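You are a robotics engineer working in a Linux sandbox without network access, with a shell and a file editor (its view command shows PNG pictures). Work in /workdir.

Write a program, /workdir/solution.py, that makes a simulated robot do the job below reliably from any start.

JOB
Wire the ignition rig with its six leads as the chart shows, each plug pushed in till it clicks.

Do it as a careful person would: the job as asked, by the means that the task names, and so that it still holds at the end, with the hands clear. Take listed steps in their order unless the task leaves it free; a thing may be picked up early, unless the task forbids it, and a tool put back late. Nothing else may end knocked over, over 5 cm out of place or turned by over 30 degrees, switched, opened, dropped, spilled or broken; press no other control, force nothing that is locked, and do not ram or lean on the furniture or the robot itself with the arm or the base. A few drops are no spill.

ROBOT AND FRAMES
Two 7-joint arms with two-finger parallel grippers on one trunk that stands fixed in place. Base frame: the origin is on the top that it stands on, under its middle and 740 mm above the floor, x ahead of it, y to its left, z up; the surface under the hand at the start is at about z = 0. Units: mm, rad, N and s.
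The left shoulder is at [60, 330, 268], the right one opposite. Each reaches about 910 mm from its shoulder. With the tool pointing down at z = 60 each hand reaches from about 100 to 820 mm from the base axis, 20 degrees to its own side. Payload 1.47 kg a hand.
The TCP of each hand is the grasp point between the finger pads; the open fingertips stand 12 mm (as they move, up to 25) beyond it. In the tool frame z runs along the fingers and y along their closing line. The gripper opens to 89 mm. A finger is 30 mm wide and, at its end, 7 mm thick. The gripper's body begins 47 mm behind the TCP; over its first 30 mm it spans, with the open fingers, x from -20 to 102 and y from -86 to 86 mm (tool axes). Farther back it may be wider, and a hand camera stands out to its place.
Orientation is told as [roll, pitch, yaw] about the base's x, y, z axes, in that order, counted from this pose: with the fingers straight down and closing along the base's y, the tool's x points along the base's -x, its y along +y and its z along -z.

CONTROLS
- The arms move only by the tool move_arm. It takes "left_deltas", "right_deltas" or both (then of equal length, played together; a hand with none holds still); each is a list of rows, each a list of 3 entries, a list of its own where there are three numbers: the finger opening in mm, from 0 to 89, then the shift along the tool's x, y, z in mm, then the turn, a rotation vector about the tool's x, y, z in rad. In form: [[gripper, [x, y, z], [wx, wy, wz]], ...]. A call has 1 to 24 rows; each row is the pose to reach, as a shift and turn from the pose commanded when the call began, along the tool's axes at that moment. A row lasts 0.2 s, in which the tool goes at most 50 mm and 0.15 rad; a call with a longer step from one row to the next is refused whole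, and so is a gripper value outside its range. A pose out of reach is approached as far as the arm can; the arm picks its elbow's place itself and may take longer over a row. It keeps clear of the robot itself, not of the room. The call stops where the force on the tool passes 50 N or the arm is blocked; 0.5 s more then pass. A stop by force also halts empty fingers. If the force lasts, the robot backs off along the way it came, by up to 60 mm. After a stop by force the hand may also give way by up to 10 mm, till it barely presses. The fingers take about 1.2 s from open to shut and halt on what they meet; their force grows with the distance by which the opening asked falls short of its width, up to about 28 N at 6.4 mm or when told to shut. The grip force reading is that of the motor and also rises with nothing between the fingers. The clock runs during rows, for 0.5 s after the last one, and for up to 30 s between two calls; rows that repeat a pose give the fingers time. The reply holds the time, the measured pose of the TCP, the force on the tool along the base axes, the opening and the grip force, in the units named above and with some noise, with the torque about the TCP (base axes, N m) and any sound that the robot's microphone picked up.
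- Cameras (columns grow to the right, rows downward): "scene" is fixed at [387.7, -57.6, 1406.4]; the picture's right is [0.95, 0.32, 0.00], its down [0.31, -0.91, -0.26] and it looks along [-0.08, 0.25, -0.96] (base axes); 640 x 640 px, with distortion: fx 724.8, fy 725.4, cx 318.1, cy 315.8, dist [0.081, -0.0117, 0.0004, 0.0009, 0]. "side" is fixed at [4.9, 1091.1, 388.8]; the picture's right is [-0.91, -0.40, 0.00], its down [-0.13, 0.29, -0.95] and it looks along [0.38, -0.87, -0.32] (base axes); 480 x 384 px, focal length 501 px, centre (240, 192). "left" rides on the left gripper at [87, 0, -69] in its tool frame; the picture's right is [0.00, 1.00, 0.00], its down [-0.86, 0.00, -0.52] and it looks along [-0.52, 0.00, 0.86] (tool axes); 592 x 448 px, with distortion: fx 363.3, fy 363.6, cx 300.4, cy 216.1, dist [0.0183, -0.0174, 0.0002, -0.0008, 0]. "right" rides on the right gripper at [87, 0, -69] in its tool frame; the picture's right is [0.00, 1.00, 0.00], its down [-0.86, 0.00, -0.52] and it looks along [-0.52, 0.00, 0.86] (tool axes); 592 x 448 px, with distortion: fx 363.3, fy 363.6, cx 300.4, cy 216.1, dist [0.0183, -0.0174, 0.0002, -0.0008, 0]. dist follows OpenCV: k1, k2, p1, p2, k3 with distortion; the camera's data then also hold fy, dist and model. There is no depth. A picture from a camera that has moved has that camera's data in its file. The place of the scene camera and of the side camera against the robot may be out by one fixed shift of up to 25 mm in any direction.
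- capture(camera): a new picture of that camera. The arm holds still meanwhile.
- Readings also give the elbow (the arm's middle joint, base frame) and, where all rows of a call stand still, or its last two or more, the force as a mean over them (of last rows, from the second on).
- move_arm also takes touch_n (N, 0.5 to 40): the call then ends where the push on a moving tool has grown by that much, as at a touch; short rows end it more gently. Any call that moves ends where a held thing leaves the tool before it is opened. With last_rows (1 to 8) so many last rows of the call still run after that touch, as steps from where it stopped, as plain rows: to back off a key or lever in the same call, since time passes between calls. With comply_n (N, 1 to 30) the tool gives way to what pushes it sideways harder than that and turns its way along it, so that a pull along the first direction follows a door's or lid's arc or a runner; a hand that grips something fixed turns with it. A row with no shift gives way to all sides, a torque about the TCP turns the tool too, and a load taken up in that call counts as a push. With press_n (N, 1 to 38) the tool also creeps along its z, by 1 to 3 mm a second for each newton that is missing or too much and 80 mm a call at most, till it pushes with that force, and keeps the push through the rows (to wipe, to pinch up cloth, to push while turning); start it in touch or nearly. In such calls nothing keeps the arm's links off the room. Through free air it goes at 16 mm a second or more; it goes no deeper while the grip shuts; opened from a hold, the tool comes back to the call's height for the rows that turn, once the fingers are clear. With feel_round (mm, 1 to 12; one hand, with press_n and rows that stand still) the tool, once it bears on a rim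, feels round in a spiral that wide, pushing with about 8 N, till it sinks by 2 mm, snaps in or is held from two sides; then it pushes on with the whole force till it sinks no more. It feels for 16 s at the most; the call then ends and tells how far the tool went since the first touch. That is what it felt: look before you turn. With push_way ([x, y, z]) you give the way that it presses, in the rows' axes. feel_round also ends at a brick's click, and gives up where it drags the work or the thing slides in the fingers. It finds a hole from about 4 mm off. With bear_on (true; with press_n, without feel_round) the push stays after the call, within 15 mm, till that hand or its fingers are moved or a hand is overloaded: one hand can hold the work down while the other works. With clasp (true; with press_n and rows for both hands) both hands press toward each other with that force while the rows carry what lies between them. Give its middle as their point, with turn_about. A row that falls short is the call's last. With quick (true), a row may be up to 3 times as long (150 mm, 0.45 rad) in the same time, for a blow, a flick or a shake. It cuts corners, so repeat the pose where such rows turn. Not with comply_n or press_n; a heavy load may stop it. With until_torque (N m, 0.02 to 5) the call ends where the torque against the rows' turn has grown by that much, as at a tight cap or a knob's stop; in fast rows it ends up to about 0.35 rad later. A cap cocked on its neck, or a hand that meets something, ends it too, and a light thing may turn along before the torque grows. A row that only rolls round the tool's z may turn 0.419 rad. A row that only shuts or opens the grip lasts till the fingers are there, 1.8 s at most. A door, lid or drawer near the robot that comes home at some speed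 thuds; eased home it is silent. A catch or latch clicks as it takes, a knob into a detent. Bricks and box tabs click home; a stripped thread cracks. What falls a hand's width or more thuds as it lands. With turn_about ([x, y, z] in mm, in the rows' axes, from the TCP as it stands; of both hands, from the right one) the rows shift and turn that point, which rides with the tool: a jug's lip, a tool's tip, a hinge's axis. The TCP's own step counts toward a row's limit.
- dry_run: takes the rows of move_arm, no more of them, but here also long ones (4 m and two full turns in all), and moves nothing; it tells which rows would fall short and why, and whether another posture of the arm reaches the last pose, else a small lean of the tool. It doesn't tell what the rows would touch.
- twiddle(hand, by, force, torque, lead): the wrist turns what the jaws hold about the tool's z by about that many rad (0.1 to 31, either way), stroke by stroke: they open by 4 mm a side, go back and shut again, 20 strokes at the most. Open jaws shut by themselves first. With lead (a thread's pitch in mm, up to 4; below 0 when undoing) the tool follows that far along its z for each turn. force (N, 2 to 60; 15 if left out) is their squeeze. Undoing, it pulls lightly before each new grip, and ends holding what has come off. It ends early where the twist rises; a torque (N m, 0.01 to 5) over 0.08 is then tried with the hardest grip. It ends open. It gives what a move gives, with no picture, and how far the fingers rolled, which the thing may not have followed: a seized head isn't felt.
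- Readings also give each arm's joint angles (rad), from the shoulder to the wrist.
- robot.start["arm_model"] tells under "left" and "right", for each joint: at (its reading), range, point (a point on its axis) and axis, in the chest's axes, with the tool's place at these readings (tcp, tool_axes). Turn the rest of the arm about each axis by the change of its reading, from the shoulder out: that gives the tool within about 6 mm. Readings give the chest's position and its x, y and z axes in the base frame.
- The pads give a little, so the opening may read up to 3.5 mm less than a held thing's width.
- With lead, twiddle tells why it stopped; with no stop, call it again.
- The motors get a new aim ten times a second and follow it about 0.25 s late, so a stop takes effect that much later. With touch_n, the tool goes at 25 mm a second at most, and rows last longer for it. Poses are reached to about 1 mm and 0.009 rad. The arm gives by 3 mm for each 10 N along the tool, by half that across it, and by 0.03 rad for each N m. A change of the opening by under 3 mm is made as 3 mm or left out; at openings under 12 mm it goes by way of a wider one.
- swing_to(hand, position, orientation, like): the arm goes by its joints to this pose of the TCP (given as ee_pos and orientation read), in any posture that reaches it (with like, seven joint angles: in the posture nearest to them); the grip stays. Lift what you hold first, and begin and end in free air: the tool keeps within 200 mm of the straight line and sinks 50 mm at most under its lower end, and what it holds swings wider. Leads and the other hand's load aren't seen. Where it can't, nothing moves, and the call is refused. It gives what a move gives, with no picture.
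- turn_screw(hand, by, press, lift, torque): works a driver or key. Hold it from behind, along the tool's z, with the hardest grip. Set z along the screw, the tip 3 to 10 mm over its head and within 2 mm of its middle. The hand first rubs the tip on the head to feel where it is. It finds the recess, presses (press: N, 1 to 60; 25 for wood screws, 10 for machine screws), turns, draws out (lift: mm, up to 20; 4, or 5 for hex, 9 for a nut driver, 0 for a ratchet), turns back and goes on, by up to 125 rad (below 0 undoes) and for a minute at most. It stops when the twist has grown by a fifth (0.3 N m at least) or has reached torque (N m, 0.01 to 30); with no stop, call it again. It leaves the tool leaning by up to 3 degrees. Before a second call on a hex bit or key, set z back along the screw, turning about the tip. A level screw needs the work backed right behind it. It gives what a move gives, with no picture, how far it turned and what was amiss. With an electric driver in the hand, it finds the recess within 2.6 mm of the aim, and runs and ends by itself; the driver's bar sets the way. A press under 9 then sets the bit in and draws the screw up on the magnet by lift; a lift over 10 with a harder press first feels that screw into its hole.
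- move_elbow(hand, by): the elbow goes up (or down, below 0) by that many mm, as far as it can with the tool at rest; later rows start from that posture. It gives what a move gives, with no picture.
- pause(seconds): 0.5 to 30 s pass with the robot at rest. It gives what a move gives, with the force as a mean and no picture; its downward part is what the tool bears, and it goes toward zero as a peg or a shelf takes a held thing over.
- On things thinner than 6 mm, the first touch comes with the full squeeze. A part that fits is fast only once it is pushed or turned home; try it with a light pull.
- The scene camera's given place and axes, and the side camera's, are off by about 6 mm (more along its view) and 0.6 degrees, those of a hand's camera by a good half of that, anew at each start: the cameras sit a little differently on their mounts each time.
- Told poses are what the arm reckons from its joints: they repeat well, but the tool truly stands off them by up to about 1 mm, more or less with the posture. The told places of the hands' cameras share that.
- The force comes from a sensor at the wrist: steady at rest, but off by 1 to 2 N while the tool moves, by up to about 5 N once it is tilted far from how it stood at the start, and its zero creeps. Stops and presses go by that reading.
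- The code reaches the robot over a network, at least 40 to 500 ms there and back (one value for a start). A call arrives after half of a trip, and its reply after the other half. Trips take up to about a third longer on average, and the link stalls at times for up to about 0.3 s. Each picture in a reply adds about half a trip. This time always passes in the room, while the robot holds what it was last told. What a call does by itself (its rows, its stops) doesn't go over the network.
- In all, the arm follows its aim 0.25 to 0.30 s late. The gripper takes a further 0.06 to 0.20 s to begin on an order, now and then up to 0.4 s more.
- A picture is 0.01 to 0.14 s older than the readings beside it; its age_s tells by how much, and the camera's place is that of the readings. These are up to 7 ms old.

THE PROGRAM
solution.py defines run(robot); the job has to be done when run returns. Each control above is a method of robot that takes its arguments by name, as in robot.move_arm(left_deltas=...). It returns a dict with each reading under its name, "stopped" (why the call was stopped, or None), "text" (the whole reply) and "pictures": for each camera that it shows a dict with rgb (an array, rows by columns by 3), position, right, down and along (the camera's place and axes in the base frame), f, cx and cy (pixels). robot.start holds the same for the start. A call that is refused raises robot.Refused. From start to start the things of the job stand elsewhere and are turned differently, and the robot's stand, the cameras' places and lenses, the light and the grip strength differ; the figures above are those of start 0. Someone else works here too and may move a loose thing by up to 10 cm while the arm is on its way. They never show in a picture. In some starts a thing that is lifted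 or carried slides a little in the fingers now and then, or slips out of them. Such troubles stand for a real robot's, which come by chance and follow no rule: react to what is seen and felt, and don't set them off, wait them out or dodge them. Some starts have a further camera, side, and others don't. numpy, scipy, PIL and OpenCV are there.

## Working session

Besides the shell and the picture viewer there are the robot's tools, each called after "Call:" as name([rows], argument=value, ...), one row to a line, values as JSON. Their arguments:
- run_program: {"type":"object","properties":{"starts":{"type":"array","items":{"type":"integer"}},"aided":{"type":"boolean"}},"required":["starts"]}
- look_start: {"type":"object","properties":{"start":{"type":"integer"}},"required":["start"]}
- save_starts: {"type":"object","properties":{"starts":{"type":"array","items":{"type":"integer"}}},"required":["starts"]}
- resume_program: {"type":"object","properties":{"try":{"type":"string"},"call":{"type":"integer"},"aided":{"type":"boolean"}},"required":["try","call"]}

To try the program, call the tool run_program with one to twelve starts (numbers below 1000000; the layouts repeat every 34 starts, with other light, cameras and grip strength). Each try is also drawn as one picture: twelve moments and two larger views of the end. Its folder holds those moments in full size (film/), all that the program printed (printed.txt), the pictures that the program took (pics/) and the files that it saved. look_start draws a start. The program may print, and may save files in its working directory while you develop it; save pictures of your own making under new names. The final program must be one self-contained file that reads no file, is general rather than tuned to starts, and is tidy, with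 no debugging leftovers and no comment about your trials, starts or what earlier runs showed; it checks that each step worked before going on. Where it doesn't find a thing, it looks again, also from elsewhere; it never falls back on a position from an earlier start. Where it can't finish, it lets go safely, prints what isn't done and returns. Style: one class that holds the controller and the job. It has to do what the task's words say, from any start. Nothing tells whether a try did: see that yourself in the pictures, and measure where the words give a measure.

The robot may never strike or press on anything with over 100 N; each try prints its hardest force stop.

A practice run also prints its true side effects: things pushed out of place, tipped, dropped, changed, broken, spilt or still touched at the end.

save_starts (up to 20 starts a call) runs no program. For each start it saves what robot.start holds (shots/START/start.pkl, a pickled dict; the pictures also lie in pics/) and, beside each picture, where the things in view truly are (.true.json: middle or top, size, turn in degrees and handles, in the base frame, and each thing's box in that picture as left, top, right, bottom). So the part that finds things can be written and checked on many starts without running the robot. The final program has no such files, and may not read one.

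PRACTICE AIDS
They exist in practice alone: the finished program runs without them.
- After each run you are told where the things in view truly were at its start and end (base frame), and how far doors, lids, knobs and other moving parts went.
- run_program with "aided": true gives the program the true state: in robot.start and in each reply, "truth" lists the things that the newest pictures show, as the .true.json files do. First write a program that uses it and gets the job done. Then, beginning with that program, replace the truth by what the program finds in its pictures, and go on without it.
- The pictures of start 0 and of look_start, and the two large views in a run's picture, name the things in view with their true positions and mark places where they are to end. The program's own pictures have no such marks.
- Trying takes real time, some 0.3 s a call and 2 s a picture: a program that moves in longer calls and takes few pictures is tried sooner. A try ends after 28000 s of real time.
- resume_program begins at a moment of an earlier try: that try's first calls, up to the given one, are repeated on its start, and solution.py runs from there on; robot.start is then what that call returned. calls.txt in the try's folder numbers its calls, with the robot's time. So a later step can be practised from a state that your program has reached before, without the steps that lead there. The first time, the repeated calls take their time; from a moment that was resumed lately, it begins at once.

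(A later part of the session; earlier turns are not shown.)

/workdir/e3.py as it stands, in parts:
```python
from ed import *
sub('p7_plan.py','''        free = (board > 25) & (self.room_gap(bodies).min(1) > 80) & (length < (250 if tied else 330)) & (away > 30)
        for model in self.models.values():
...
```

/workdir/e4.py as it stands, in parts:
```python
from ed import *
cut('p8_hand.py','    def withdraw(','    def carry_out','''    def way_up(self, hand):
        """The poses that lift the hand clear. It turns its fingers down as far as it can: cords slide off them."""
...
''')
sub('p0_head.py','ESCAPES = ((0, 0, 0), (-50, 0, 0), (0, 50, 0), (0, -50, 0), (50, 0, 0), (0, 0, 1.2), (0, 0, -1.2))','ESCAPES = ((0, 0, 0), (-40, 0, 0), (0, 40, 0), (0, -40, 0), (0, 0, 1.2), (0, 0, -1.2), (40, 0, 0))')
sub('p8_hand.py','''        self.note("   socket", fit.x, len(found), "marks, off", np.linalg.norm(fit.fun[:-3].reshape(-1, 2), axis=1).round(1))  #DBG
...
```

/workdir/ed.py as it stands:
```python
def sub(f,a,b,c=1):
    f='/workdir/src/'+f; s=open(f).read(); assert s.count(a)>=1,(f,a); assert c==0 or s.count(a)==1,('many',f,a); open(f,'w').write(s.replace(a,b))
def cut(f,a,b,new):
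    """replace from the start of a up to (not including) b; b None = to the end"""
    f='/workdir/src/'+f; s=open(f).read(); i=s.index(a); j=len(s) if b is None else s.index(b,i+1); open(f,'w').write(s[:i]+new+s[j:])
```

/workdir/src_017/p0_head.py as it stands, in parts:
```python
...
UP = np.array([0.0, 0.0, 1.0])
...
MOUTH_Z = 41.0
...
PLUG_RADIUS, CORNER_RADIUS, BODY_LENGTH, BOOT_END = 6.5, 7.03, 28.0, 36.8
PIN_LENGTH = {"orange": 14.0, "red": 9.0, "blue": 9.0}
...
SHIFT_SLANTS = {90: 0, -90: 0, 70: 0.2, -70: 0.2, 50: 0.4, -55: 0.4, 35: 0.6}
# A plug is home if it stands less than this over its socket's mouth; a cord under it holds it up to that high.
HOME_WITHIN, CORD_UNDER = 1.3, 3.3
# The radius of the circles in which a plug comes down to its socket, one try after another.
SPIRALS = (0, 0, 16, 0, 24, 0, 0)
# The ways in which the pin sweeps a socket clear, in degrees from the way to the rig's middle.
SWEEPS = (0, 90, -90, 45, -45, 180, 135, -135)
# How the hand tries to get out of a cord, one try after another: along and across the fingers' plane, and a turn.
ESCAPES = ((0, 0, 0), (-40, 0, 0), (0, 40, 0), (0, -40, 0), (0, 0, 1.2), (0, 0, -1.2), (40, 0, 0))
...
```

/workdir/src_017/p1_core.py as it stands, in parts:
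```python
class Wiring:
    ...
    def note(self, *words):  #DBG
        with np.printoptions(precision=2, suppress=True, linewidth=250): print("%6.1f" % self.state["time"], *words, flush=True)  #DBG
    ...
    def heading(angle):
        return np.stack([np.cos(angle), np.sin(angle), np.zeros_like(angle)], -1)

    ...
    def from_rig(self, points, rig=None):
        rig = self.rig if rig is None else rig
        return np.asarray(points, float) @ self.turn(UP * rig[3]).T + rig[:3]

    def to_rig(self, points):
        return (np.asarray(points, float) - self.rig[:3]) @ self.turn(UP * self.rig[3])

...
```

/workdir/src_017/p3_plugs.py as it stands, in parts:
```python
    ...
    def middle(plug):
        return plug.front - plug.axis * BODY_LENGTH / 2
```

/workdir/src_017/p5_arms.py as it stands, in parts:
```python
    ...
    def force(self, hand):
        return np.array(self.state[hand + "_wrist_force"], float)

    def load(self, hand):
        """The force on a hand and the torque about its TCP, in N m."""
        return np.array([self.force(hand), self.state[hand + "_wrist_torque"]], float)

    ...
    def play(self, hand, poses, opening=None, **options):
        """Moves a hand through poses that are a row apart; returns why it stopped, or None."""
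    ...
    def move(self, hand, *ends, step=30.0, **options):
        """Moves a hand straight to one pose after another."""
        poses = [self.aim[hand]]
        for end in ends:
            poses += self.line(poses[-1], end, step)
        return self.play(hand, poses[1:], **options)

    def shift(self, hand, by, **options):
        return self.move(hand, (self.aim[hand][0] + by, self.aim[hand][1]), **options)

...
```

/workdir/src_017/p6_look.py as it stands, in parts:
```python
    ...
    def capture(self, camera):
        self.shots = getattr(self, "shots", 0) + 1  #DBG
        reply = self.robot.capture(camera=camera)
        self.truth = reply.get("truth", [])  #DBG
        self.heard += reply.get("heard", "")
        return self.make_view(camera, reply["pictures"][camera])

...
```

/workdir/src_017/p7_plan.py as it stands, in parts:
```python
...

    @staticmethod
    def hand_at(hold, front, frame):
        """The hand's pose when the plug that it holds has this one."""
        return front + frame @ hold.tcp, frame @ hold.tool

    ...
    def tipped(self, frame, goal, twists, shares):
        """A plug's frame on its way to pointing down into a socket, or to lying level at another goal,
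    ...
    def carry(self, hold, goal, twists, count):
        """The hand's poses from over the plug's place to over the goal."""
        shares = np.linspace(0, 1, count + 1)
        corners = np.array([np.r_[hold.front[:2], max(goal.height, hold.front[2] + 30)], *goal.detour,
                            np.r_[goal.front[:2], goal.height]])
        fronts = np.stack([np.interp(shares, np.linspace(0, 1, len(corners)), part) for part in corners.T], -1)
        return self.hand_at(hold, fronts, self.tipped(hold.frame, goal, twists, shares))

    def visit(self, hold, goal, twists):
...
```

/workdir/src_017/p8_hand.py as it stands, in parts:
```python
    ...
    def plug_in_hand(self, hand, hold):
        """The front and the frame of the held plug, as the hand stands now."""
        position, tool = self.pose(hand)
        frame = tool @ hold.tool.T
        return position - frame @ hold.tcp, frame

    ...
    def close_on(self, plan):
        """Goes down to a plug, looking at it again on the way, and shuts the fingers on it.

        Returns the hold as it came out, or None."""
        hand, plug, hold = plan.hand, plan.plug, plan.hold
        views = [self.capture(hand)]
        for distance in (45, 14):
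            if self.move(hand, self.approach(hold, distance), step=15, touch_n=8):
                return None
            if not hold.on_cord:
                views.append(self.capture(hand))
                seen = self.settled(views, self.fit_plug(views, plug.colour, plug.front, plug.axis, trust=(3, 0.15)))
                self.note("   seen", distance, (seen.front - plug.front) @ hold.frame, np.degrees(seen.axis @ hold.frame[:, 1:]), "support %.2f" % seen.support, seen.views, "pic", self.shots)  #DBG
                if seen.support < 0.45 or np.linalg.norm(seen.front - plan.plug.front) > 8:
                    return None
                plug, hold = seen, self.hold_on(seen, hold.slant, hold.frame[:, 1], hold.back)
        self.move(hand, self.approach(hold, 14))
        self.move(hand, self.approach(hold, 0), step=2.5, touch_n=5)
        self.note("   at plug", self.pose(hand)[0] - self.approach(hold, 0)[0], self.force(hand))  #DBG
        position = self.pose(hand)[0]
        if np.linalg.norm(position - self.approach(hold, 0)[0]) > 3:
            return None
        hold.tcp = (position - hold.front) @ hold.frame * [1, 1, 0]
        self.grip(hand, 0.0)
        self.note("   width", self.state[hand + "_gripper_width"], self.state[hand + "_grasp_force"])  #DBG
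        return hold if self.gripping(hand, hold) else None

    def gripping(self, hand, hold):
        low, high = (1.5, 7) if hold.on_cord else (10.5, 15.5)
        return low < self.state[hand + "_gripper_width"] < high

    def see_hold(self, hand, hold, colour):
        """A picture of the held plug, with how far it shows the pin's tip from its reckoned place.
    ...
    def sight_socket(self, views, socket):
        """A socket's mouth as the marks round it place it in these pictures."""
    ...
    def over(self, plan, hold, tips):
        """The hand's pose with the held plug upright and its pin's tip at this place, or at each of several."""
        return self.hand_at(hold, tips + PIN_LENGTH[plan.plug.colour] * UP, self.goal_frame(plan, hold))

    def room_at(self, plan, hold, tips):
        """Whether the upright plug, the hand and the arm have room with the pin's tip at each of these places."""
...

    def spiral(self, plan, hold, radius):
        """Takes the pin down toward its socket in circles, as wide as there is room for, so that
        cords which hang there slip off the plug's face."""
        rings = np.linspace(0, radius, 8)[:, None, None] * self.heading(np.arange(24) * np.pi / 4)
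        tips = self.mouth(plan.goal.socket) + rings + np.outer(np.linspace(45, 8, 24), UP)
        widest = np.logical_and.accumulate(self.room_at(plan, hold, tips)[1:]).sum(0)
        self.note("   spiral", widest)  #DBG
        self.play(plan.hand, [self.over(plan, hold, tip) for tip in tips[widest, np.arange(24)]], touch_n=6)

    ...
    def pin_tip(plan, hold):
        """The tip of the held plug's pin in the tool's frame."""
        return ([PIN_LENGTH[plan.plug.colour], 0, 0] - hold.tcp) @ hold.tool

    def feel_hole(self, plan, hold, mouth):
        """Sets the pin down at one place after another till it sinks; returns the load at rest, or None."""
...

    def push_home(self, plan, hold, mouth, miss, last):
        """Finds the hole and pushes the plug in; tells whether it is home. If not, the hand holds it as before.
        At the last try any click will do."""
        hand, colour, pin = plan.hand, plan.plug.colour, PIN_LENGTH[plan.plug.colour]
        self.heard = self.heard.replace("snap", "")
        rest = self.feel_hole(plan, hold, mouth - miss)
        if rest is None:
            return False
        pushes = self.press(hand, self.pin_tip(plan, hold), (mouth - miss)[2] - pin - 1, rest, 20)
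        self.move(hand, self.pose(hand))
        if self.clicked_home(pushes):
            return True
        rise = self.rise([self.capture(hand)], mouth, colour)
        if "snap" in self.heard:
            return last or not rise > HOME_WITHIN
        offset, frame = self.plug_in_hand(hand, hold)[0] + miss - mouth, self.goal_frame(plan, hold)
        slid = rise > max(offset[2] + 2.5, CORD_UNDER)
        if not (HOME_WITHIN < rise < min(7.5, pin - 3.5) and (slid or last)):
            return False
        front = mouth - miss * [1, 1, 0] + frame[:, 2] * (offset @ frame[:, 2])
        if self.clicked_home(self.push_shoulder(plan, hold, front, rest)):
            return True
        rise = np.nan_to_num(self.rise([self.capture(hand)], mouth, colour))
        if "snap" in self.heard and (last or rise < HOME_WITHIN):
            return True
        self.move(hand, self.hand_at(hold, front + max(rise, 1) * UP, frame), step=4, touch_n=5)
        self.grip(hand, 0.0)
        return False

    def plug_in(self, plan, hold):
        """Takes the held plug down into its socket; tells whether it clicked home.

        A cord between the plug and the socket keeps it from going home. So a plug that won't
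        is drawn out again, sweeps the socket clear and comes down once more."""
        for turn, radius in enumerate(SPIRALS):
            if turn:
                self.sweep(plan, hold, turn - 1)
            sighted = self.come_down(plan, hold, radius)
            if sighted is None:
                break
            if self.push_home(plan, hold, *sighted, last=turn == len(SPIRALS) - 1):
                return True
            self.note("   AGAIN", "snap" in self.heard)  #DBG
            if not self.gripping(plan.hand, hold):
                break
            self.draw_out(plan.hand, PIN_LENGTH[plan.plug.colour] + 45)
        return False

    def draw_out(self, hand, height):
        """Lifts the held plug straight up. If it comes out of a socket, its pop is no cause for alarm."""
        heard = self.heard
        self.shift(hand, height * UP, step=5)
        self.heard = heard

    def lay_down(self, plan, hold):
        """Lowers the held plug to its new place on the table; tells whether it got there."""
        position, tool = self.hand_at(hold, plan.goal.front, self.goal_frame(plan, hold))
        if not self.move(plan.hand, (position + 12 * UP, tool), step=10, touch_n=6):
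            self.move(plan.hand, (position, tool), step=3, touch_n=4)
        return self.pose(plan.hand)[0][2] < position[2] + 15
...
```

```bash
cd /workdir; cat ed.py; cat > e18.py <<'E'
from ed import *
# constants
cut('p0_head.py','# A plug is home if it stands less','# How the hand tries to get out','''# A plug is home if it stands less than this over its socket's mouth; a cord under it holds it up to that high.
HOME_WITHIN, CORD_UNDER = 1.0, 3.3
# How often a plug that is in the hand is tried in its socket.
PUSHES = 6
# The ways from which a plug may come to its socket, in degrees from the one that is farthest from the rig's middle.
LANES = (0, 25, -25, 180, 155, -155, 55, -55, 90, -90, 125, -125)
''')
cut('p8_hand.py','    def spiral(self','    @staticmethod\n    def pin_tip','''    def steer(self, plan, hold, *tips, touch_n):
        """Takes the upright plug's pin from one place to the next; returns why it stopped, or None."""
        return self.move(plan.hand, *(self.over(plan, hold, tip) for tip in tips), step=12, touch_n=touch_n)

    def lanes(self, plan, hold):
        """The straight ways low across the socket that leave room, as places of the pin's tip from the inner end to
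        the outer. Most cords hang over the rig's middle, so the ways whose outer end is farthest from it come first."""
        mouth, lanes = self.mouth(plan.goal.socket), []
        outward = mouth - self.from_rig([-20, 0, 0])
        for angle in np.arctan2(outward[1], outward[0]) + np.radians(LANES):
            line = mouth + np.outer(np.arange(-18, 61, 6.0), self.heading(angle))
            tips = line[:, None] + np.outer([2, 4.5, 7], UP)
            free = self.room_at(plan, hold, tips)
            inner, outer = (np.logical_and.accumulate(part.any(1)).sum() for part in (free[2::-1], free[4:]))
            lanes.append((outer, tips[np.arange(len(tips)), free.argmax(1)][3 - inner:4 + outer]))
        wanted = min(max(outer for outer, _ in lanes), 6)
        return [lane for outer, lane in lanes if outer >= wanted]

    def come_in(self, plan, hold, lane):
        """Brings the plug down at a lane's outer end and along the lane, so that it pushes aside the cords
        which hang over its socket instead of pressing them down. Returns a picture from the way."""
        mouth, top = self.mouth(plan.goal.socket), (plan.goal.height - PIN_LENGTH[plan.plug.colour] - MOUTH_Z) * UP
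        inner, outer = (np.r_[tip[:2], mouth[2]] for tip in (lane[0], lane[-1]))
        self.note("   lane", (self.to_rig(inner) - self.to_rig(mouth))[:2].round(), (self.to_rig(outer) - self.to_rig(mouth))[:2].round())  #DBG
        stop = self.steer(plan, hold, outer + top, outer + 45 * UP, touch_n=6)
        view = self.see_hold(plan.hand, hold, plan.plug.colour)
        if stop or self.steer(plan, hold, outer + 8 * UP, mouth + 8 * UP, touch_n=5):
            self.note("   LANE BLOCKED")  #DBG
            self.level(plan, hold, mouth + top)
            self.steer(plan, hold, mouth + top, touch_n=6)
        else:
            self.steer(plan, hold, inner + 8 * UP, touch_n=4)
        return view

    def level(self, plan, hold, tip):
        """Lifts the plug straight up till its pin's tip is as high as this place."""
        self.shift(plan.hand, UP * (self.over(plan, hold, tip)[0] - self.aim[plan.hand][0]), step=10, touch_n=6)

    def rake(self, plan, hold, lane):
        """Draws the pin along a lane, to take aside a cord that lies on the socket,
        and presses that down at the lane's outer end, so that it stays there."""
        dips = lane[-1] - np.outer([7, 14, 21, 28], UP)
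        dips = dips[np.logical_and.accumulate(self.room_at(plan, hold, dips))]
        self.note("   RAKE", [(self.to_rig(tip) - self.to_rig(self.mouth(plan.goal.socket))).round() for tip in (lane[0], lane[-1])], len(dips))  #DBG
        self.steer(plan, hold, lane[0] + 18 * UP, lane[0], touch_n=5)
        self.steer(plan, hold, *lane, *dips, touch_n=4)
        self.level(plan, hold, self.mouth(plan.goal.socket) + 8 * UP)

    def press(self, hand, point, lowest, rest, limit, supple=False):
        """Pushes a point of the hand, given in the tool's frame, down in steps till a click, the height lowest
        or the force limit; returns the force at each step. Since a cocked pin jams, the hand yields sideways
        and, if it is to be supple, turns a little with the torque about that point."""
        pushes, turned, stop = [], np.zeros(3), None
        while True:
            (force, torque), (position, tool) = self.load(hand) - rest, self.pose(hand)
            torque = (torque + np.cross(force, tool @ point) / 1000) * [1, 1, 0]
            pushes.append(force[2])
            self.note("   press", "%.1f" % ((position + tool @ point)[2] - lowest), force, (torque[:2] * 1000).round(), np.degrees(turned[:2]).round(1))  #DBG
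            deep = (position + tool @ point)[2] < lowest
            if "snap" in self.heard or force[2] > limit or deep or stop or len(pushes) > 25:
                return np.array(pushes)
            spin = np.clip(turned + np.clip(0.35 * supple * torque, -0.03, 0.03), -0.07, 0.07) - turned
            cocked = force[2] > 12 and np.linalg.norm(spin) > 0.02
            step = np.r_[np.clip(0.1 * force[:2], -0.6, 0.6), -0.5 if cocked else -1.5]
            position, tool = self.aim[hand]
            pose = position + step + (tool - self.turn(spin) @ tool) @ point, self.turn(spin) @ tool
            stop, turned = self.play(hand, [pose] * (4 if supple else 1)), turned + spin

    def clicked_home(self, pushes):
        """Whether the plug clicked and gave way. With a cord under its face it may click, but stays hard."""
        return "snap" in self.heard and pushes[-1] < max(pushes[-2:][0] - 1.5, 12)

''')
cut('p8_hand.py','    def push_home(self','        offset, frame = self.plug_in_hand(hand, hold)[0] + miss','''    def push_home(self, plan, hold, mouth, miss, rest, last):
        """Pushes the plug into the hole that its pin has found; tells whether it is home. If not, the hand holds it
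        as before. At the last try any click will do. Only a long pin gives torque enough to steer by."""
        hand, colour, pin = plan.hand, plan.plug.colour, PIN_LENGTH[plan.plug.colour]
        pushes = self.press(hand, self.pin_tip(plan, hold), (mouth - miss)[2] - pin - 1, rest, 20, supple=pin > 10)
        self.move(hand, self.pose(hand))
        if self.clicked_home(pushes):
            return True
        rise = self.rise([self.capture(hand)], mouth, colour)
        if "snap" in self.heard:
            return last or rise < HOME_WITHIN
''')
sub('p8_hand.py','''        rise = np.nan_to_num(self.rise([self.capture(hand)], mouth, colour))
        if "snap" in self.heard and (last or rise < HOME_WITHIN):
            return True
        self.move(hand, self.hand_at(hold, front + max(rise, 1) * UP, frame), step=4, touch_n=5)''','''        rise = self.rise([self.capture(hand)], mouth, colour)
        if "snap" in self.heard and (last or rise < HOME_WITHIN):
            return True
        self.move(hand, self.hand_at(hold, front + np.fmax(rise, 1) * UP, frame), step=4, touch_n=5)''')
cut('p8_hand.py','    def plug_in(self','    def draw_out','''    def plug_in(self, plan, hold):
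        """Takes the held plug down into its socket; tells whether it clicked home.

        A cord between the plug and the socket keeps it from going home. So a plug that won't
        is drawn out again, rakes the socket clear and is tried once more."""
        hand, colour, socket = plan.hand, plan.plug.colour, plan.goal.socket
        views, lost = [self.see_hold(hand, hold, colour)], 0
        views.append(self.come_in(plan, hold, self.lanes(plan, hold)[0]))
        for turn in range(PUSHES):
            if turn:
                self.draw_out(hand, PIN_LENGTH[colour] + 15)
                lanes = self.lanes(plan, hold)
                self.rake(plan, hold, lanes[(turn - 1) * 2 % len(lanes)])
            place = self.mouth(socket) + 8 * UP
            self.steer(plan, hold, place, touch_n=6)
            astray = np.linalg.norm(self.pose(hand)[0] - self.over(plan, hold, place)[0]) > 6
            if astray or not self.gripping(hand, hold):
                break
            views.append(self.see_hold(hand, hold, colour))
            mouth, miss, self.heard = self.sight_socket(views, socket), views[-1].miss, self.heard.replace("snap", "")
            rest = self.feel_hole(plan, hold, mouth - miss)
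            if rest is not None and self.push_home(plan, hold, mouth, miss, rest, last=turn == PUSHES - 1):
                return True
            self.note("   AGAIN", "snap" in self.heard)  #DBG
            lost += rest is None
            if lost > 1 or not self.gripping(hand, hold):
                break
        return False

''')
sub('p8_hand.py','''        return hold if self.gripping(hand, hold) else None
''','''        square = hold.on_cord or self.state[hand + "_gripper_width"] > 2 * PLUG_RADIUS - 1
        return hold if square and self.gripping(hand, hold) else None
''')
sub('p7_plan.py','''        """The hand's poses from over the plug's place to over the goal."""''','''        """The hand's poses from over the plug's place to over the goal. Held by its cord, it is that place
        of the cord which goes straight."""''')
sub('p7_plan.py','''        return self.hand_at(hold, fronts, self.tipped(hold.frame, goal, twists, shares))
''','''        frames = self.tipped(hold.frame, goal, twists, shares)
        arms = hold.on_cord * hold.back * frames[..., 0]
        chords = arms[..., :1, :] + shares[:, None] * (arms[..., -1:, :] - arms[..., :1, :])
        return self.hand_at(hold, fronts + arms - chords, frames)
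''')
E
python e18.py; grep -n "def carry_out" -A34 src/p8_hand.py | tail -24
```

```text
def sub(f,a,b,c=1):
    f='/workdir/src/'+f; s=open(f).read(); assert s.count(a)>=1,(f,a); assert c==0 or s.count(a)==1,('many',f,a); open(f,'w').write(s.replace(a,b))
def cut(f,a,b,new):
    """replace from the start of a up to (not including) b; b None = to the end"""
    f='/workdir/src/'+f; s=open(f).read(); i=s.index(a); j=len(s) if b is None else s.index(b,i+1); open(f,'w').write(s[:i]+new+s[j:])
361-        self.draw_out(hand, 20)
362-        way = [self.aim[hand], self.approach(hold, 40), *zip(*self.carry(hold, plan.goal, plan.twist, 12))]
363-        if plan.goal.detour:
364-            self.move(hand, *way, step=15, touch_n=7)
365-        done = not self.move(hand, *way[-1 if plan.goal.detour else 1:], step=15) and self.gripping(hand, hold)
366-        done = done and (self.plug_in(plan, hold) if socket else self.lay_down(plan, hold))
367-        self.note("RESULT", socket, bool(done), self.state[hand + "_gripper_width"])  #DBG
368-        if not done and self.gripping(hand, hold) and not self.opening[hand]:
369-            position, tool = self.aim[hand]
370-            self.failures.append((position, tool))
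371-            here = np.argmin([np.linalg.norm(position - place) + 100 * np.linalg.norm(tool - axes)
372-                              for place, axes in way])
373-            self.shift(hand, UP * max(way[here][0][2] - position[2], 0), step=10)
374-            if not self.move(hand, *way[here::-1], step=15):
375-                self.move(hand, self.approach(hold, 2), step=5, touch_n=4)
376-        place, fellow = self.pose(hand)[0], self.fellow(plan.plug)
377-        self.withdraw(hand)
378-        moved = (plan.plug, fellow) if plan.goal.detour else (plan.plug,)
379-        self.loose = [plug for plug in self.loose if not self.holds(moved, plug)]
380-        if done and socket:
381-            self.seated[socket] = Item(colour=plan.plug.colour, front=self.mouth(socket), axis=-UP, tail=plan.plug.tail)
382-        finished = done and socket and self.circuit[socket] in self.seated
383-        other = fellow.front if fellow and not finished else plan.plug.front
384-        return (place + (plan.goal.spot if plan.goal.detour else other)) / 2
```

```bash
cd /workdir; ls; wc -l src/*.py; cat src/p0_head.py src/p1_core.py
```

```text
ba0.py
base.py
build.py
camu.py
dev.py
e1.py
e18.py
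e2.py
e3.py
e4.py
ed.py
exp.py
exp_base.py
exp_resume.py
kin.py
lat.pkl
lint.py
mont.py
pics
rigs.pkl
runs
shot.py
shots
show.py
solution.py
src
src_009
src_010
src_012
src_017
src_run_resume.py
start0
t_ba.py
t_ba2.py
t_call.py
t_ch.py
t_ch2.py
t_ch3.py
t_col.py
t_cord.py
t_dim.py
t_emp.py
t_f.py
t_fit.py
t_h.py
t_hand.py
t_ik.py
t_lat.py
t_lat2.py
t_lat3.py
t_loops.py
t_mast.py
t_mem.py
t_np.py
t_own.py
t_park.py
t_peak.py
t_plan.py
t_plug.py
t_press.py
t_rig.py
t_rise.py
t_seat.py
t_seq.py
t_short.py
t_snap.py
t_sp.py
t_spring.py
t_top.py
t_tr.py
t_trap.py
t_traps.py
t_tw.py
t_w.py
t_why.py
v
    80 src/p0_head.py
   118 src/p1_core.py
   116 src/p2a_rig.py
    91 src/p2b_chart.py
   242 src/p3_plugs.py
    67 src/p4_cords.py
   288 src/p5_arms.py
   150 src/p6_look.py
   301 src/p7_plan.py
   384 src/p8_hand.py
   125 src/p9_job.py
     4 src/run.py
  1966 total
"""Wires the ignition rig as its chart shows.

Lengths are in mm, angles in rad, forces in N. The rig's frame has X toward the
chart, Y toward the battery and z up from the table.
"""
import itertools
from types import SimpleNamespace as Item

import cv2
import numpy as np
from scipy.optimize import least_squares
from scipy.spatial.transform import Rotation

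HANDS = ("left", "right")
UP = np.array([0.0, 0.0, 1.0])
TOOL_AT_REST = np.diag([-1.0, 1.0, -1.0])
CAMERA_IN_TOOL = np.array([87.0, 0.0, -69.0])
CAMERA_AXES = Rotation.from_matrix([[0, 1, 0], [-0.856, 0, -0.518], [-0.518, 0, 0.856]]).as_matrix()
FINGER_END, FINGER_HALF = 25.2, 15.0
WIDE_OPEN, TAKE_OPEN, LEAVE_OPEN, BOOT_OPEN = 89.0, 25.0, 19.0, 7.5

# The hand as boxes in the tool's frame: x from and to, half width in y, z from and to,
# whether it widens with the fingers, and the gap that it should keep from things.
HAND_BOXES = np.array([
    (-15, 15, 7, 8, FINGER_END, 1, 0.7), (-15, 15, 12, -14, 8, 1, 1.5), (-15, 15, 18, -25, -14, 1, 2.5),
    (-18, 18, 48, -48, -25, 1, 4), (-21, 28, 56, -80, -48, 0, 5), (-38, 38, 54, -185, -80, 0, 5),
    (-55, -31, 17, -118, -83, 0, 5), (71, 108, 15, -99, -66, 0, 5), (37, 88, 15, -126, -92, 0, 5)])
# The same more coarsely, as balls: x, y, z, radius, and which way it goes as the fingers open.
HAND_BALLS = np.array(
    [(x, 4 * s, 15, 12, s) for x in (-7, 7) for s in (-1, 1)]
    + [(0, y * s, z, r, s) for y, z, r in ((5, -6, 17), (24, -35, 26)) for s in (-1, 1)]
    + [(2, y * s, z, r, 0) for y, z, r in ((28, -68, 33), (18, -108, 45)) for s in (-1, 1)]
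    + [(0, 0, -152, 52, 0), (-43, 0, -100, 26, 0), (90, 0, -83, 25, 0), (55, 0, -110, 22, 0)])
# The mast between the arms, as rods: two ends and a radius.
MAST = (((0, 0, 0), (0, 0, 50), 55), ((-100, 0, 105), (52, 0, 105), 36), ((0, 0, 115), (-270, 0, 1100), 26))
FOLDED = np.array([0.0, -0.55, 0.0, 1.85, 0.0, 1.8, 0.0])
PARKED = np.array([0.0, -0.95, 0.0, 2.15, 0.0, 1.95, 0.0])

# The rig: sockets (X, Y), all with their mouths at one height.
MOUTH_Z = 41.0
SOCKETS = {
    "A": (19, 150), "B": (19, 50), "C": (19, -50), "D": (19, -150),
    "3V": (-57, 70), "1": (-57, 42), "2": (-57, 14), "3": (-57, -14),
    "4": (-57, -42), "SW": (-57, -70),
    "battery": (-48, 157.5), "switch": (-48, -157.5),
}
CYLINDER_X, CYLINDER_Z = 73.0, 44.0
LABEL_X = -80.0
SCREW = (106.0, 196.0, 11.0)
BOARD, BOARD_Z = (114.0, 204.0), 11.0
# The bench's uprights and header board stand behind this X.
BACK_X = 345.0

# The chart: places on its sheet, to the right of its middle and up from its foot.
CHART_SIZE = (420.0, 300.0)
CHART_STRIP = {"1": -51.0, "2": -17.0, "3": 17.0, "4": 51.0}
CHART_POSTS = {"A": -141.0, "B": -47.0, "C": 47.0, "D": 141.0}

# A plug, along its axis from the front face of its body toward the pin.
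PLUG_RADIUS, CORNER_RADIUS, BODY_LENGTH, BOOT_END = 6.5, 7.03, 28.0, 36.8
PIN_LENGTH = {"orange": 14.0, "red": 9.0, "blue": 9.0}
PLUG_COUNT = {"orange": 8, "red": 2, "blue": 2}
CORD_LENGTH, CORD_STEP = 338.0, 6.0
HIGHEST_CARRY, DRAG_HEIGHT, CLEAR_HEIGHT = 170.0, 250.0, 240.0
# Angles in degrees at which the fingers may lie to a plug, and how little each is liked.
SLANTS = {35: 0, 45: 0.3, 55: 0.8, -45: 1.0, -55: 1.0, -65: 1.3, -75: 2.0}
SHIFT_SLANTS = {90: 0, -90: 0, 70: 0.2, -70: 0.2, 50: 0.4, -55: 0.4, 35: 0.6}
# A plug is home if it stands less than this over its socket's mouth; a cord under it holds it up to that high.
HOME_WITHIN, CORD_UNDER = 1.0, 3.3
# How often a plug that is in the hand is tried in its socket.
PUSHES = 6
# The ways from which a plug may come to its socket, in degrees from the one that is farthest from the rig's middle.
LANES = (0, 25, -25, 180, 155, -155, 55, -55, 90, -90, 125, -125)
# How the hand tries to get out of a cord, one try after another: along and across the fingers' plane, and a turn.
ESCAPES = ((0, 0, 0), (-40, 0, 0), (0, 40, 0), (0, -40, 0), (0, 0, 1.2), (0, 0, -1.2), (40, 0, 0))
# Where the pin feels for a hole, one try after another: along and across the fingers' plane.
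PROBES = ((0, 0), (-2.2, 0), (2.2, 0), (0, 2), (0, -2), (-4.4, 0), (4.4, 0),
          (-2.2, 2), (2.2, -2), (-2.2, -2), (2.2, 2))
# The robot's time after which no further plug is taken, in s.
TIME_LIMIT = 7000
class Wiring:
    """The two arms, what their cameras have found, and the job itself."""

    def __init__(self, robot):
        self.robot = robot
        self.state = robot.start
        self.mount = {name: np.zeros(6) for name in HANDS}
        self.models = {hand: self.arm_model(hand) for hand in HANDS}
        self.aim = {hand: self.pose(hand) for hand in HANDS}
        self.opening = dict.fromkeys(HANDS, WIDE_OPEN)
        self.parked = {}
        self.rig = self.chart = self.active = None
        self.sightings, self.failures, self.heard, self.circuit = [], [], "", {}
        self.loose, self.seated, self.cords = [], {}, []
        self.spent = {socket: [] for socket in SOCKETS}

    def note(self, *words):  #DBG
        with np.printoptions(precision=2, suppress=True, linewidth=250): print("%6.1f" % self.state["time"], *words, flush=True)  #DBG
  #DBG
    # ------------------------------------------------------------ geometry

    @staticmethod
    def unit(v):
        v = np.asarray(v, float)
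        return v / np.maximum(np.linalg.norm(v, axis=-1, keepdims=True), 1e-9)

    @staticmethod
    def turn(rotvec):
        rotvec = np.asarray(rotvec, float)
        return Rotation.from_rotvec(rotvec.reshape(-1, 3)).as_matrix().reshape(rotvec.shape + (3,))

    @staticmethod
    def heading(angle):
        return np.stack([np.cos(angle), np.sin(angle), np.zeros_like(angle)], -1)

    @staticmethod
    def rod_gap(points, first, second, radius):
        span, offset = np.subtract(second, first), points - first
        return np.linalg.norm(offset - np.clip(offset @ span / (span @ span), 0, 1)[..., None] * span, axis=-1) - radius

    @staticmethod
    def box_gap(points, low, high):
        beyond = np.maximum(low - points, points - high)
        return np.linalg.norm(np.maximum(beyond, 0), axis=-1) + np.minimum(beyond.max(-1), 0)

    def from_rig(self, points, rig=None):
        rig = self.rig if rig is None else rig
        return np.asarray(points, float) @ self.turn(UP * rig[3]).T + rig[:3]

    def to_rig(self, points):
        return (np.asarray(points, float) - self.rig[:3]) @ self.turn(UP * self.rig[3])

    def mouth(self, socket):
        return self.from_rig([*SOCKETS[socket], MOUTH_Z])

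    # ------------------------------------------------------------- cameras

    def make_view(self, name, picture):
        u, _, vt = np.linalg.svd(np.array([picture[k] for k in ("right", "down", "along")], float))
        return Item(name=name, rgb=np.asarray(picture["rgb"], np.float32), told_axes=u @ vt,
                    told_eye=np.array(picture["position"], float),
                    focal=np.array([picture["f"], picture.get("fy", picture["f"])], float),
                    centre=np.array([picture["cx"], picture["cy"]], float),
                    dist=np.array(picture.get("dist", np.zeros(5)), float), maps={})

    def placed(self, view, mount=None):
        """The camera's true place and axes (as rows), with its mount's error taken out."""
        mount = self.mount.get(view.name, np.zeros(6)) if mount is None else mount
        return view.told_eye + mount[:3] @ view.told_axes, self.turn(mount[3:]).T @ view.told_axes

    def project(self, view, points, mount=None):
        eye, axes = self.placed(view, mount)
        p = (np.asarray(points, float) - eye) @ axes.T
        depth = np.maximum(p[..., 2], 1.0)
        x, y = np.clip(p[..., 0] / depth, -1.5, 1.5), np.clip(p[..., 1] / depth, -1.5, 1.5)
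        k1, k2, p1, p2, k3 = view.dist
        r2 = x * x + y * y
        radial = 1 + r2 * (k1 + r2 * (k2 + r2 * k3))
        return np.stack([x * radial + 2 * p1 * x * y + p2 * (r2 + 2 * x * x),
                         y * radial + p1 * (r2 + 2 * y * y) + 2 * p2 * x * y], -1) * view.focal + view.centre

    def rays(self, view, pixels):
        k = np.array([[view.focal[0], 0, view.centre[0]], [0, view.focal[1], view.centre[1]], [0, 0, 1]])
        flat = cv2.undistortPoints(np.asarray(pixels, float).reshape(-1, 1, 2), k, view.dist).reshape(-1, 2)
        return self.unit(np.c_[flat, np.ones(len(flat))] @ self.placed(view)[1])

    @staticmethod
    def sample(image, pixels, outside=0.0):
        """The image's values at these pixels, interpolated."""
        h, w = image.shape[:2]
        u, v = pixels[..., 0], pixels[..., 1]
        inside = (u >= 0) & (u < w - 1) & (v >= 0) & (v < h - 1)
        u, v = np.where(inside, u, 0), np.where(inside, v, 0)
        i, j = v.astype(np.intp), u.astype(np.intp)
        a, b = u - j, v - i
        if image.ndim == 3:
            a, b, inside = a[..., None], b[..., None], inside[..., None]
        value = ((image[i, j] * (1 - a) + image[i, j + 1] * a) * (1 - b)
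                 + (image[i + 1, j] * (1 - a) + image[i + 1, j + 1] * a) * b)
        return np.where(inside, value, outside)

    @staticmethod
    def lattice(origin, first, second, half_first, half_second, step):
        """A grid of points on a plane; rows run along first, columns along second."""
        i = np.arange(-round(half_first / step), round(half_first / step) + 1) * step
        j = np.arange(-round(half_second / step), round(half_second / step) + 1) * step
        return np.asarray(origin) + i[:, None, None] * np.asarray(first) + j[None, :, None] * np.asarray(second)

    @staticmethod
    def peak(scores):
        """The highest score and its place (row, column) from the middle, to a part of a cell."""
        i, j = np.unravel_index(np.argmax(scores), scores.shape)
        if not (0 < i < scores.shape[0] - 1 and 0 < j < scores.shape[1] - 1):
            return 0.0, np.zeros(2)
        lines = scores[i - 1:i + 2, j], scores[i, j - 1:j + 2]
        parts = [0.5 * (a - c) / min(a - 2 * b + c, -1e-9) for a, b, c in lines]
        return scores[i, j], np.array([i, j]) + parts - (np.array(scores.shape) - 1) / 2
```

```bash
cd /workdir; cat src/p9_job.py src/run.py
```

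```text
    # ------------------------------------------------------------- the job

    def find_rig(self):
        views = [self.make_view(name, picture) for name, picture in self.robot.start["pictures"].items()]
        self.rig = max((self.search_rig(view) for view in views), key=lambda found: found[0])[1]
        self.parked = {hand: self.parking(hand) for hand in HANDS}
        return self.calibrate(HANDS)

    def wires(self):
        """The chart's wires as (colour, socket, socket), or None if it can't be read."""
        for y, rise in ((0, 1.0), (70, 0.7), (-70, 0.7), (0, 1.6)):
            views = self.look(self.from_rig([240, y, 135]), self.from_rig([-1, 0, rise]) - self.rig[:3], 420)
            for i in range(len(views)):
                score, chart = self.find_chart(views[i:] + views[:i])
                posts = self.read_chart(views, chart) if score > 0.6 else None
                self.note("chart", score, chart, posts)  #DBG
                if posts:
                    self.chart = chart
                    return [("orange", post, number) for number, post in sorted(posts.items())] + [
                        ("red", "battery", "3V"), ("blue", "switch", "SW")]
        return None

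    def fellow(self, plug):
        """The plug at the other end of this one's cord, if that is known."""
        for cord in self.cords:
            if self.holds(cord.ends, plug):
                return cord.ends[cord.ends[0] is plug]
        return None

    def candidates(self, wire, anywhere=False):
        """The loose plugs that may go into the wire's next socket."""
        colour, *sockets = wire
        plugs = [plug for plug in self.loose if plug.colour == colour]
        begun = [self.seated[socket] for socket in sockets if socket in self.seated]
        if colour != "orange":
            return plugs
        if not begun:
            whole = [plug for plug in plugs if self.holds(plugs, self.fellow(plug))]
            if not anywhere:
                return [plug for plug in whole if self.to_rig(plug.front)[1] * SOCKETS[sockets[0]][1] > 0]
            half_done = any((post in self.seated) != (self.circuit[post] in self.seated) for post in CHART_POSTS)
            return whole or ([] if half_done else plugs)
        single = [plug for plug in plugs if self.fellow(plug) is None]
        count = len(plugs) + sum(plug.colour == colour for plug in self.seated.values())
        if len(single) == 1 and count == PLUG_COUNT[colour] and self.fellow(begun[0]) is None:
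            return single
        return [plug for plug in plugs if self.fellow(plug) is begun[0]]

    def search(self, wire):
        """Looks round the rig, at the wire's end of it first, till it finds a plug for the wire."""
        side = np.sign(SOCKETS[wire[1]][1])
        places = [(60, 310), (-130, 260), (0, 160), (170, 260), (-190, 130), (-60, 460), (150, 460), (0, 0),
                  (60, -310), (-130, -260), (-280, 300), (-220, 0), (0, -160), (170, -260)]
        for x, y in places if wire[0] == "orange" else [places[1], places[0]] + places[2:]:
            if self.candidates(wire):
                return self.candidates(wire)
            self.survey(self.from_rig([x, side * y, 0]))
        return self.candidates(wire, anywhere=True)

    def standing(self, socket):
        """The plugs that stand in a socket without being home."""
        return [plug for plug in self.loose
                if np.linalg.norm(plug.front - self.mouth(socket)) < 15 and plug.axis[2] < -0.9]

    def wire_up(self, wire):
        """Plugs both ends of a lead in, as far as it can."""
        for attempt in range(10):
            empty = [socket for socket in wire[1:] if socket not in self.seated]
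            if not empty or self.state["time"] > TIME_LIMIT:
                break
            socket = max(empty, key=lambda socket: len(self.standing(socket)))
            plugs = self.standing(socket) or self.search(wire)
            plan = next(filter(None, map(self.get_ready, self.choices(plugs, socket, stuck=attempt == 6))), None)
            if plan is None:
                self.note("NO PLAN", wire, len(plugs))  #DBG
                break
            if plan.goal.spot is not None:
                self.spent[socket].append(plan.goal.spot)
            self.survey(self.carry_out(plan) * [1, 1, 0.5])
            if "pop" in self.heard:
                self.inspect()

    def inspect(self):
        """Looks the seated plugs over from above and, while one that was heard to pop isn't found, from the side."""
        for y in (100, -100):
            self.survey(self.from_rig([-25, y, 40]))
        rises = {socket: [] for socket in self.seated}
        for y, toward in ((100, (-1, 0, 0.9)), (-100, (-1, 0, 0.9)), (90, (0, 1, 0.9)), (-90, (0, -1, 0.9))):
            if "pop" not in self.heard:
                return
            views = self.look(self.from_rig([-25, y, 55]), self.from_rig(toward) - self.rig[:3], 270)
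            self.check_seats(views)
            for socket, plug in self.seated.items():
                if self.in_sight(views, self.middle(plug)):
                    rises[socket].append(self.rise(views, self.sight_socket(views, socket), plug.colour))
        lifted = [(min((rise for rise in rises[socket] if not np.isnan(rise)), default=0), socket)
                  for socket in self.seated]
        self.note("   LIFTED", lifted)  #DBG
        for rise, socket in sorted(lifted, reverse=True)[:self.heard.count("pop")]:
            if rise > 2.5:
                self.loose.append(self.seated.pop(socket))
                self.loose[-1].front = self.mouth(socket) + rise * UP
        self.heard = ""

    def work(self):
        if not self.find_rig():
            return print("Not done: the rig wasn't found.")
        wires = self.wires()
        if wires is None:
            return print("Not done: the chart couldn't be read.")
        wires.sort(key=lambda wire: (-np.sign(SOCKETS[wire[1]][1]), wire[0] != "orange", abs(SOCKETS[wire[1]][1])))
        self.circuit = {one: other for wire in wires for one, other in itertools.permutations(wire[1:])}
        for _ in range(4):
            for wire in wires:
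                self.wire_up(wire)
            self.inspect()
            if len(self.seated) == len(self.circuit):
                break
        for hand in HANDS:
            self.park(hand)
        print(" " * 3000)  #DBG
        for colour, first, second in wires:
            if first not in self.seated or second not in self.seated:
                print(f"Not done: the {colour} lead from {first} to {second}.")


def run(robot):
    Wiring(robot).work()
```

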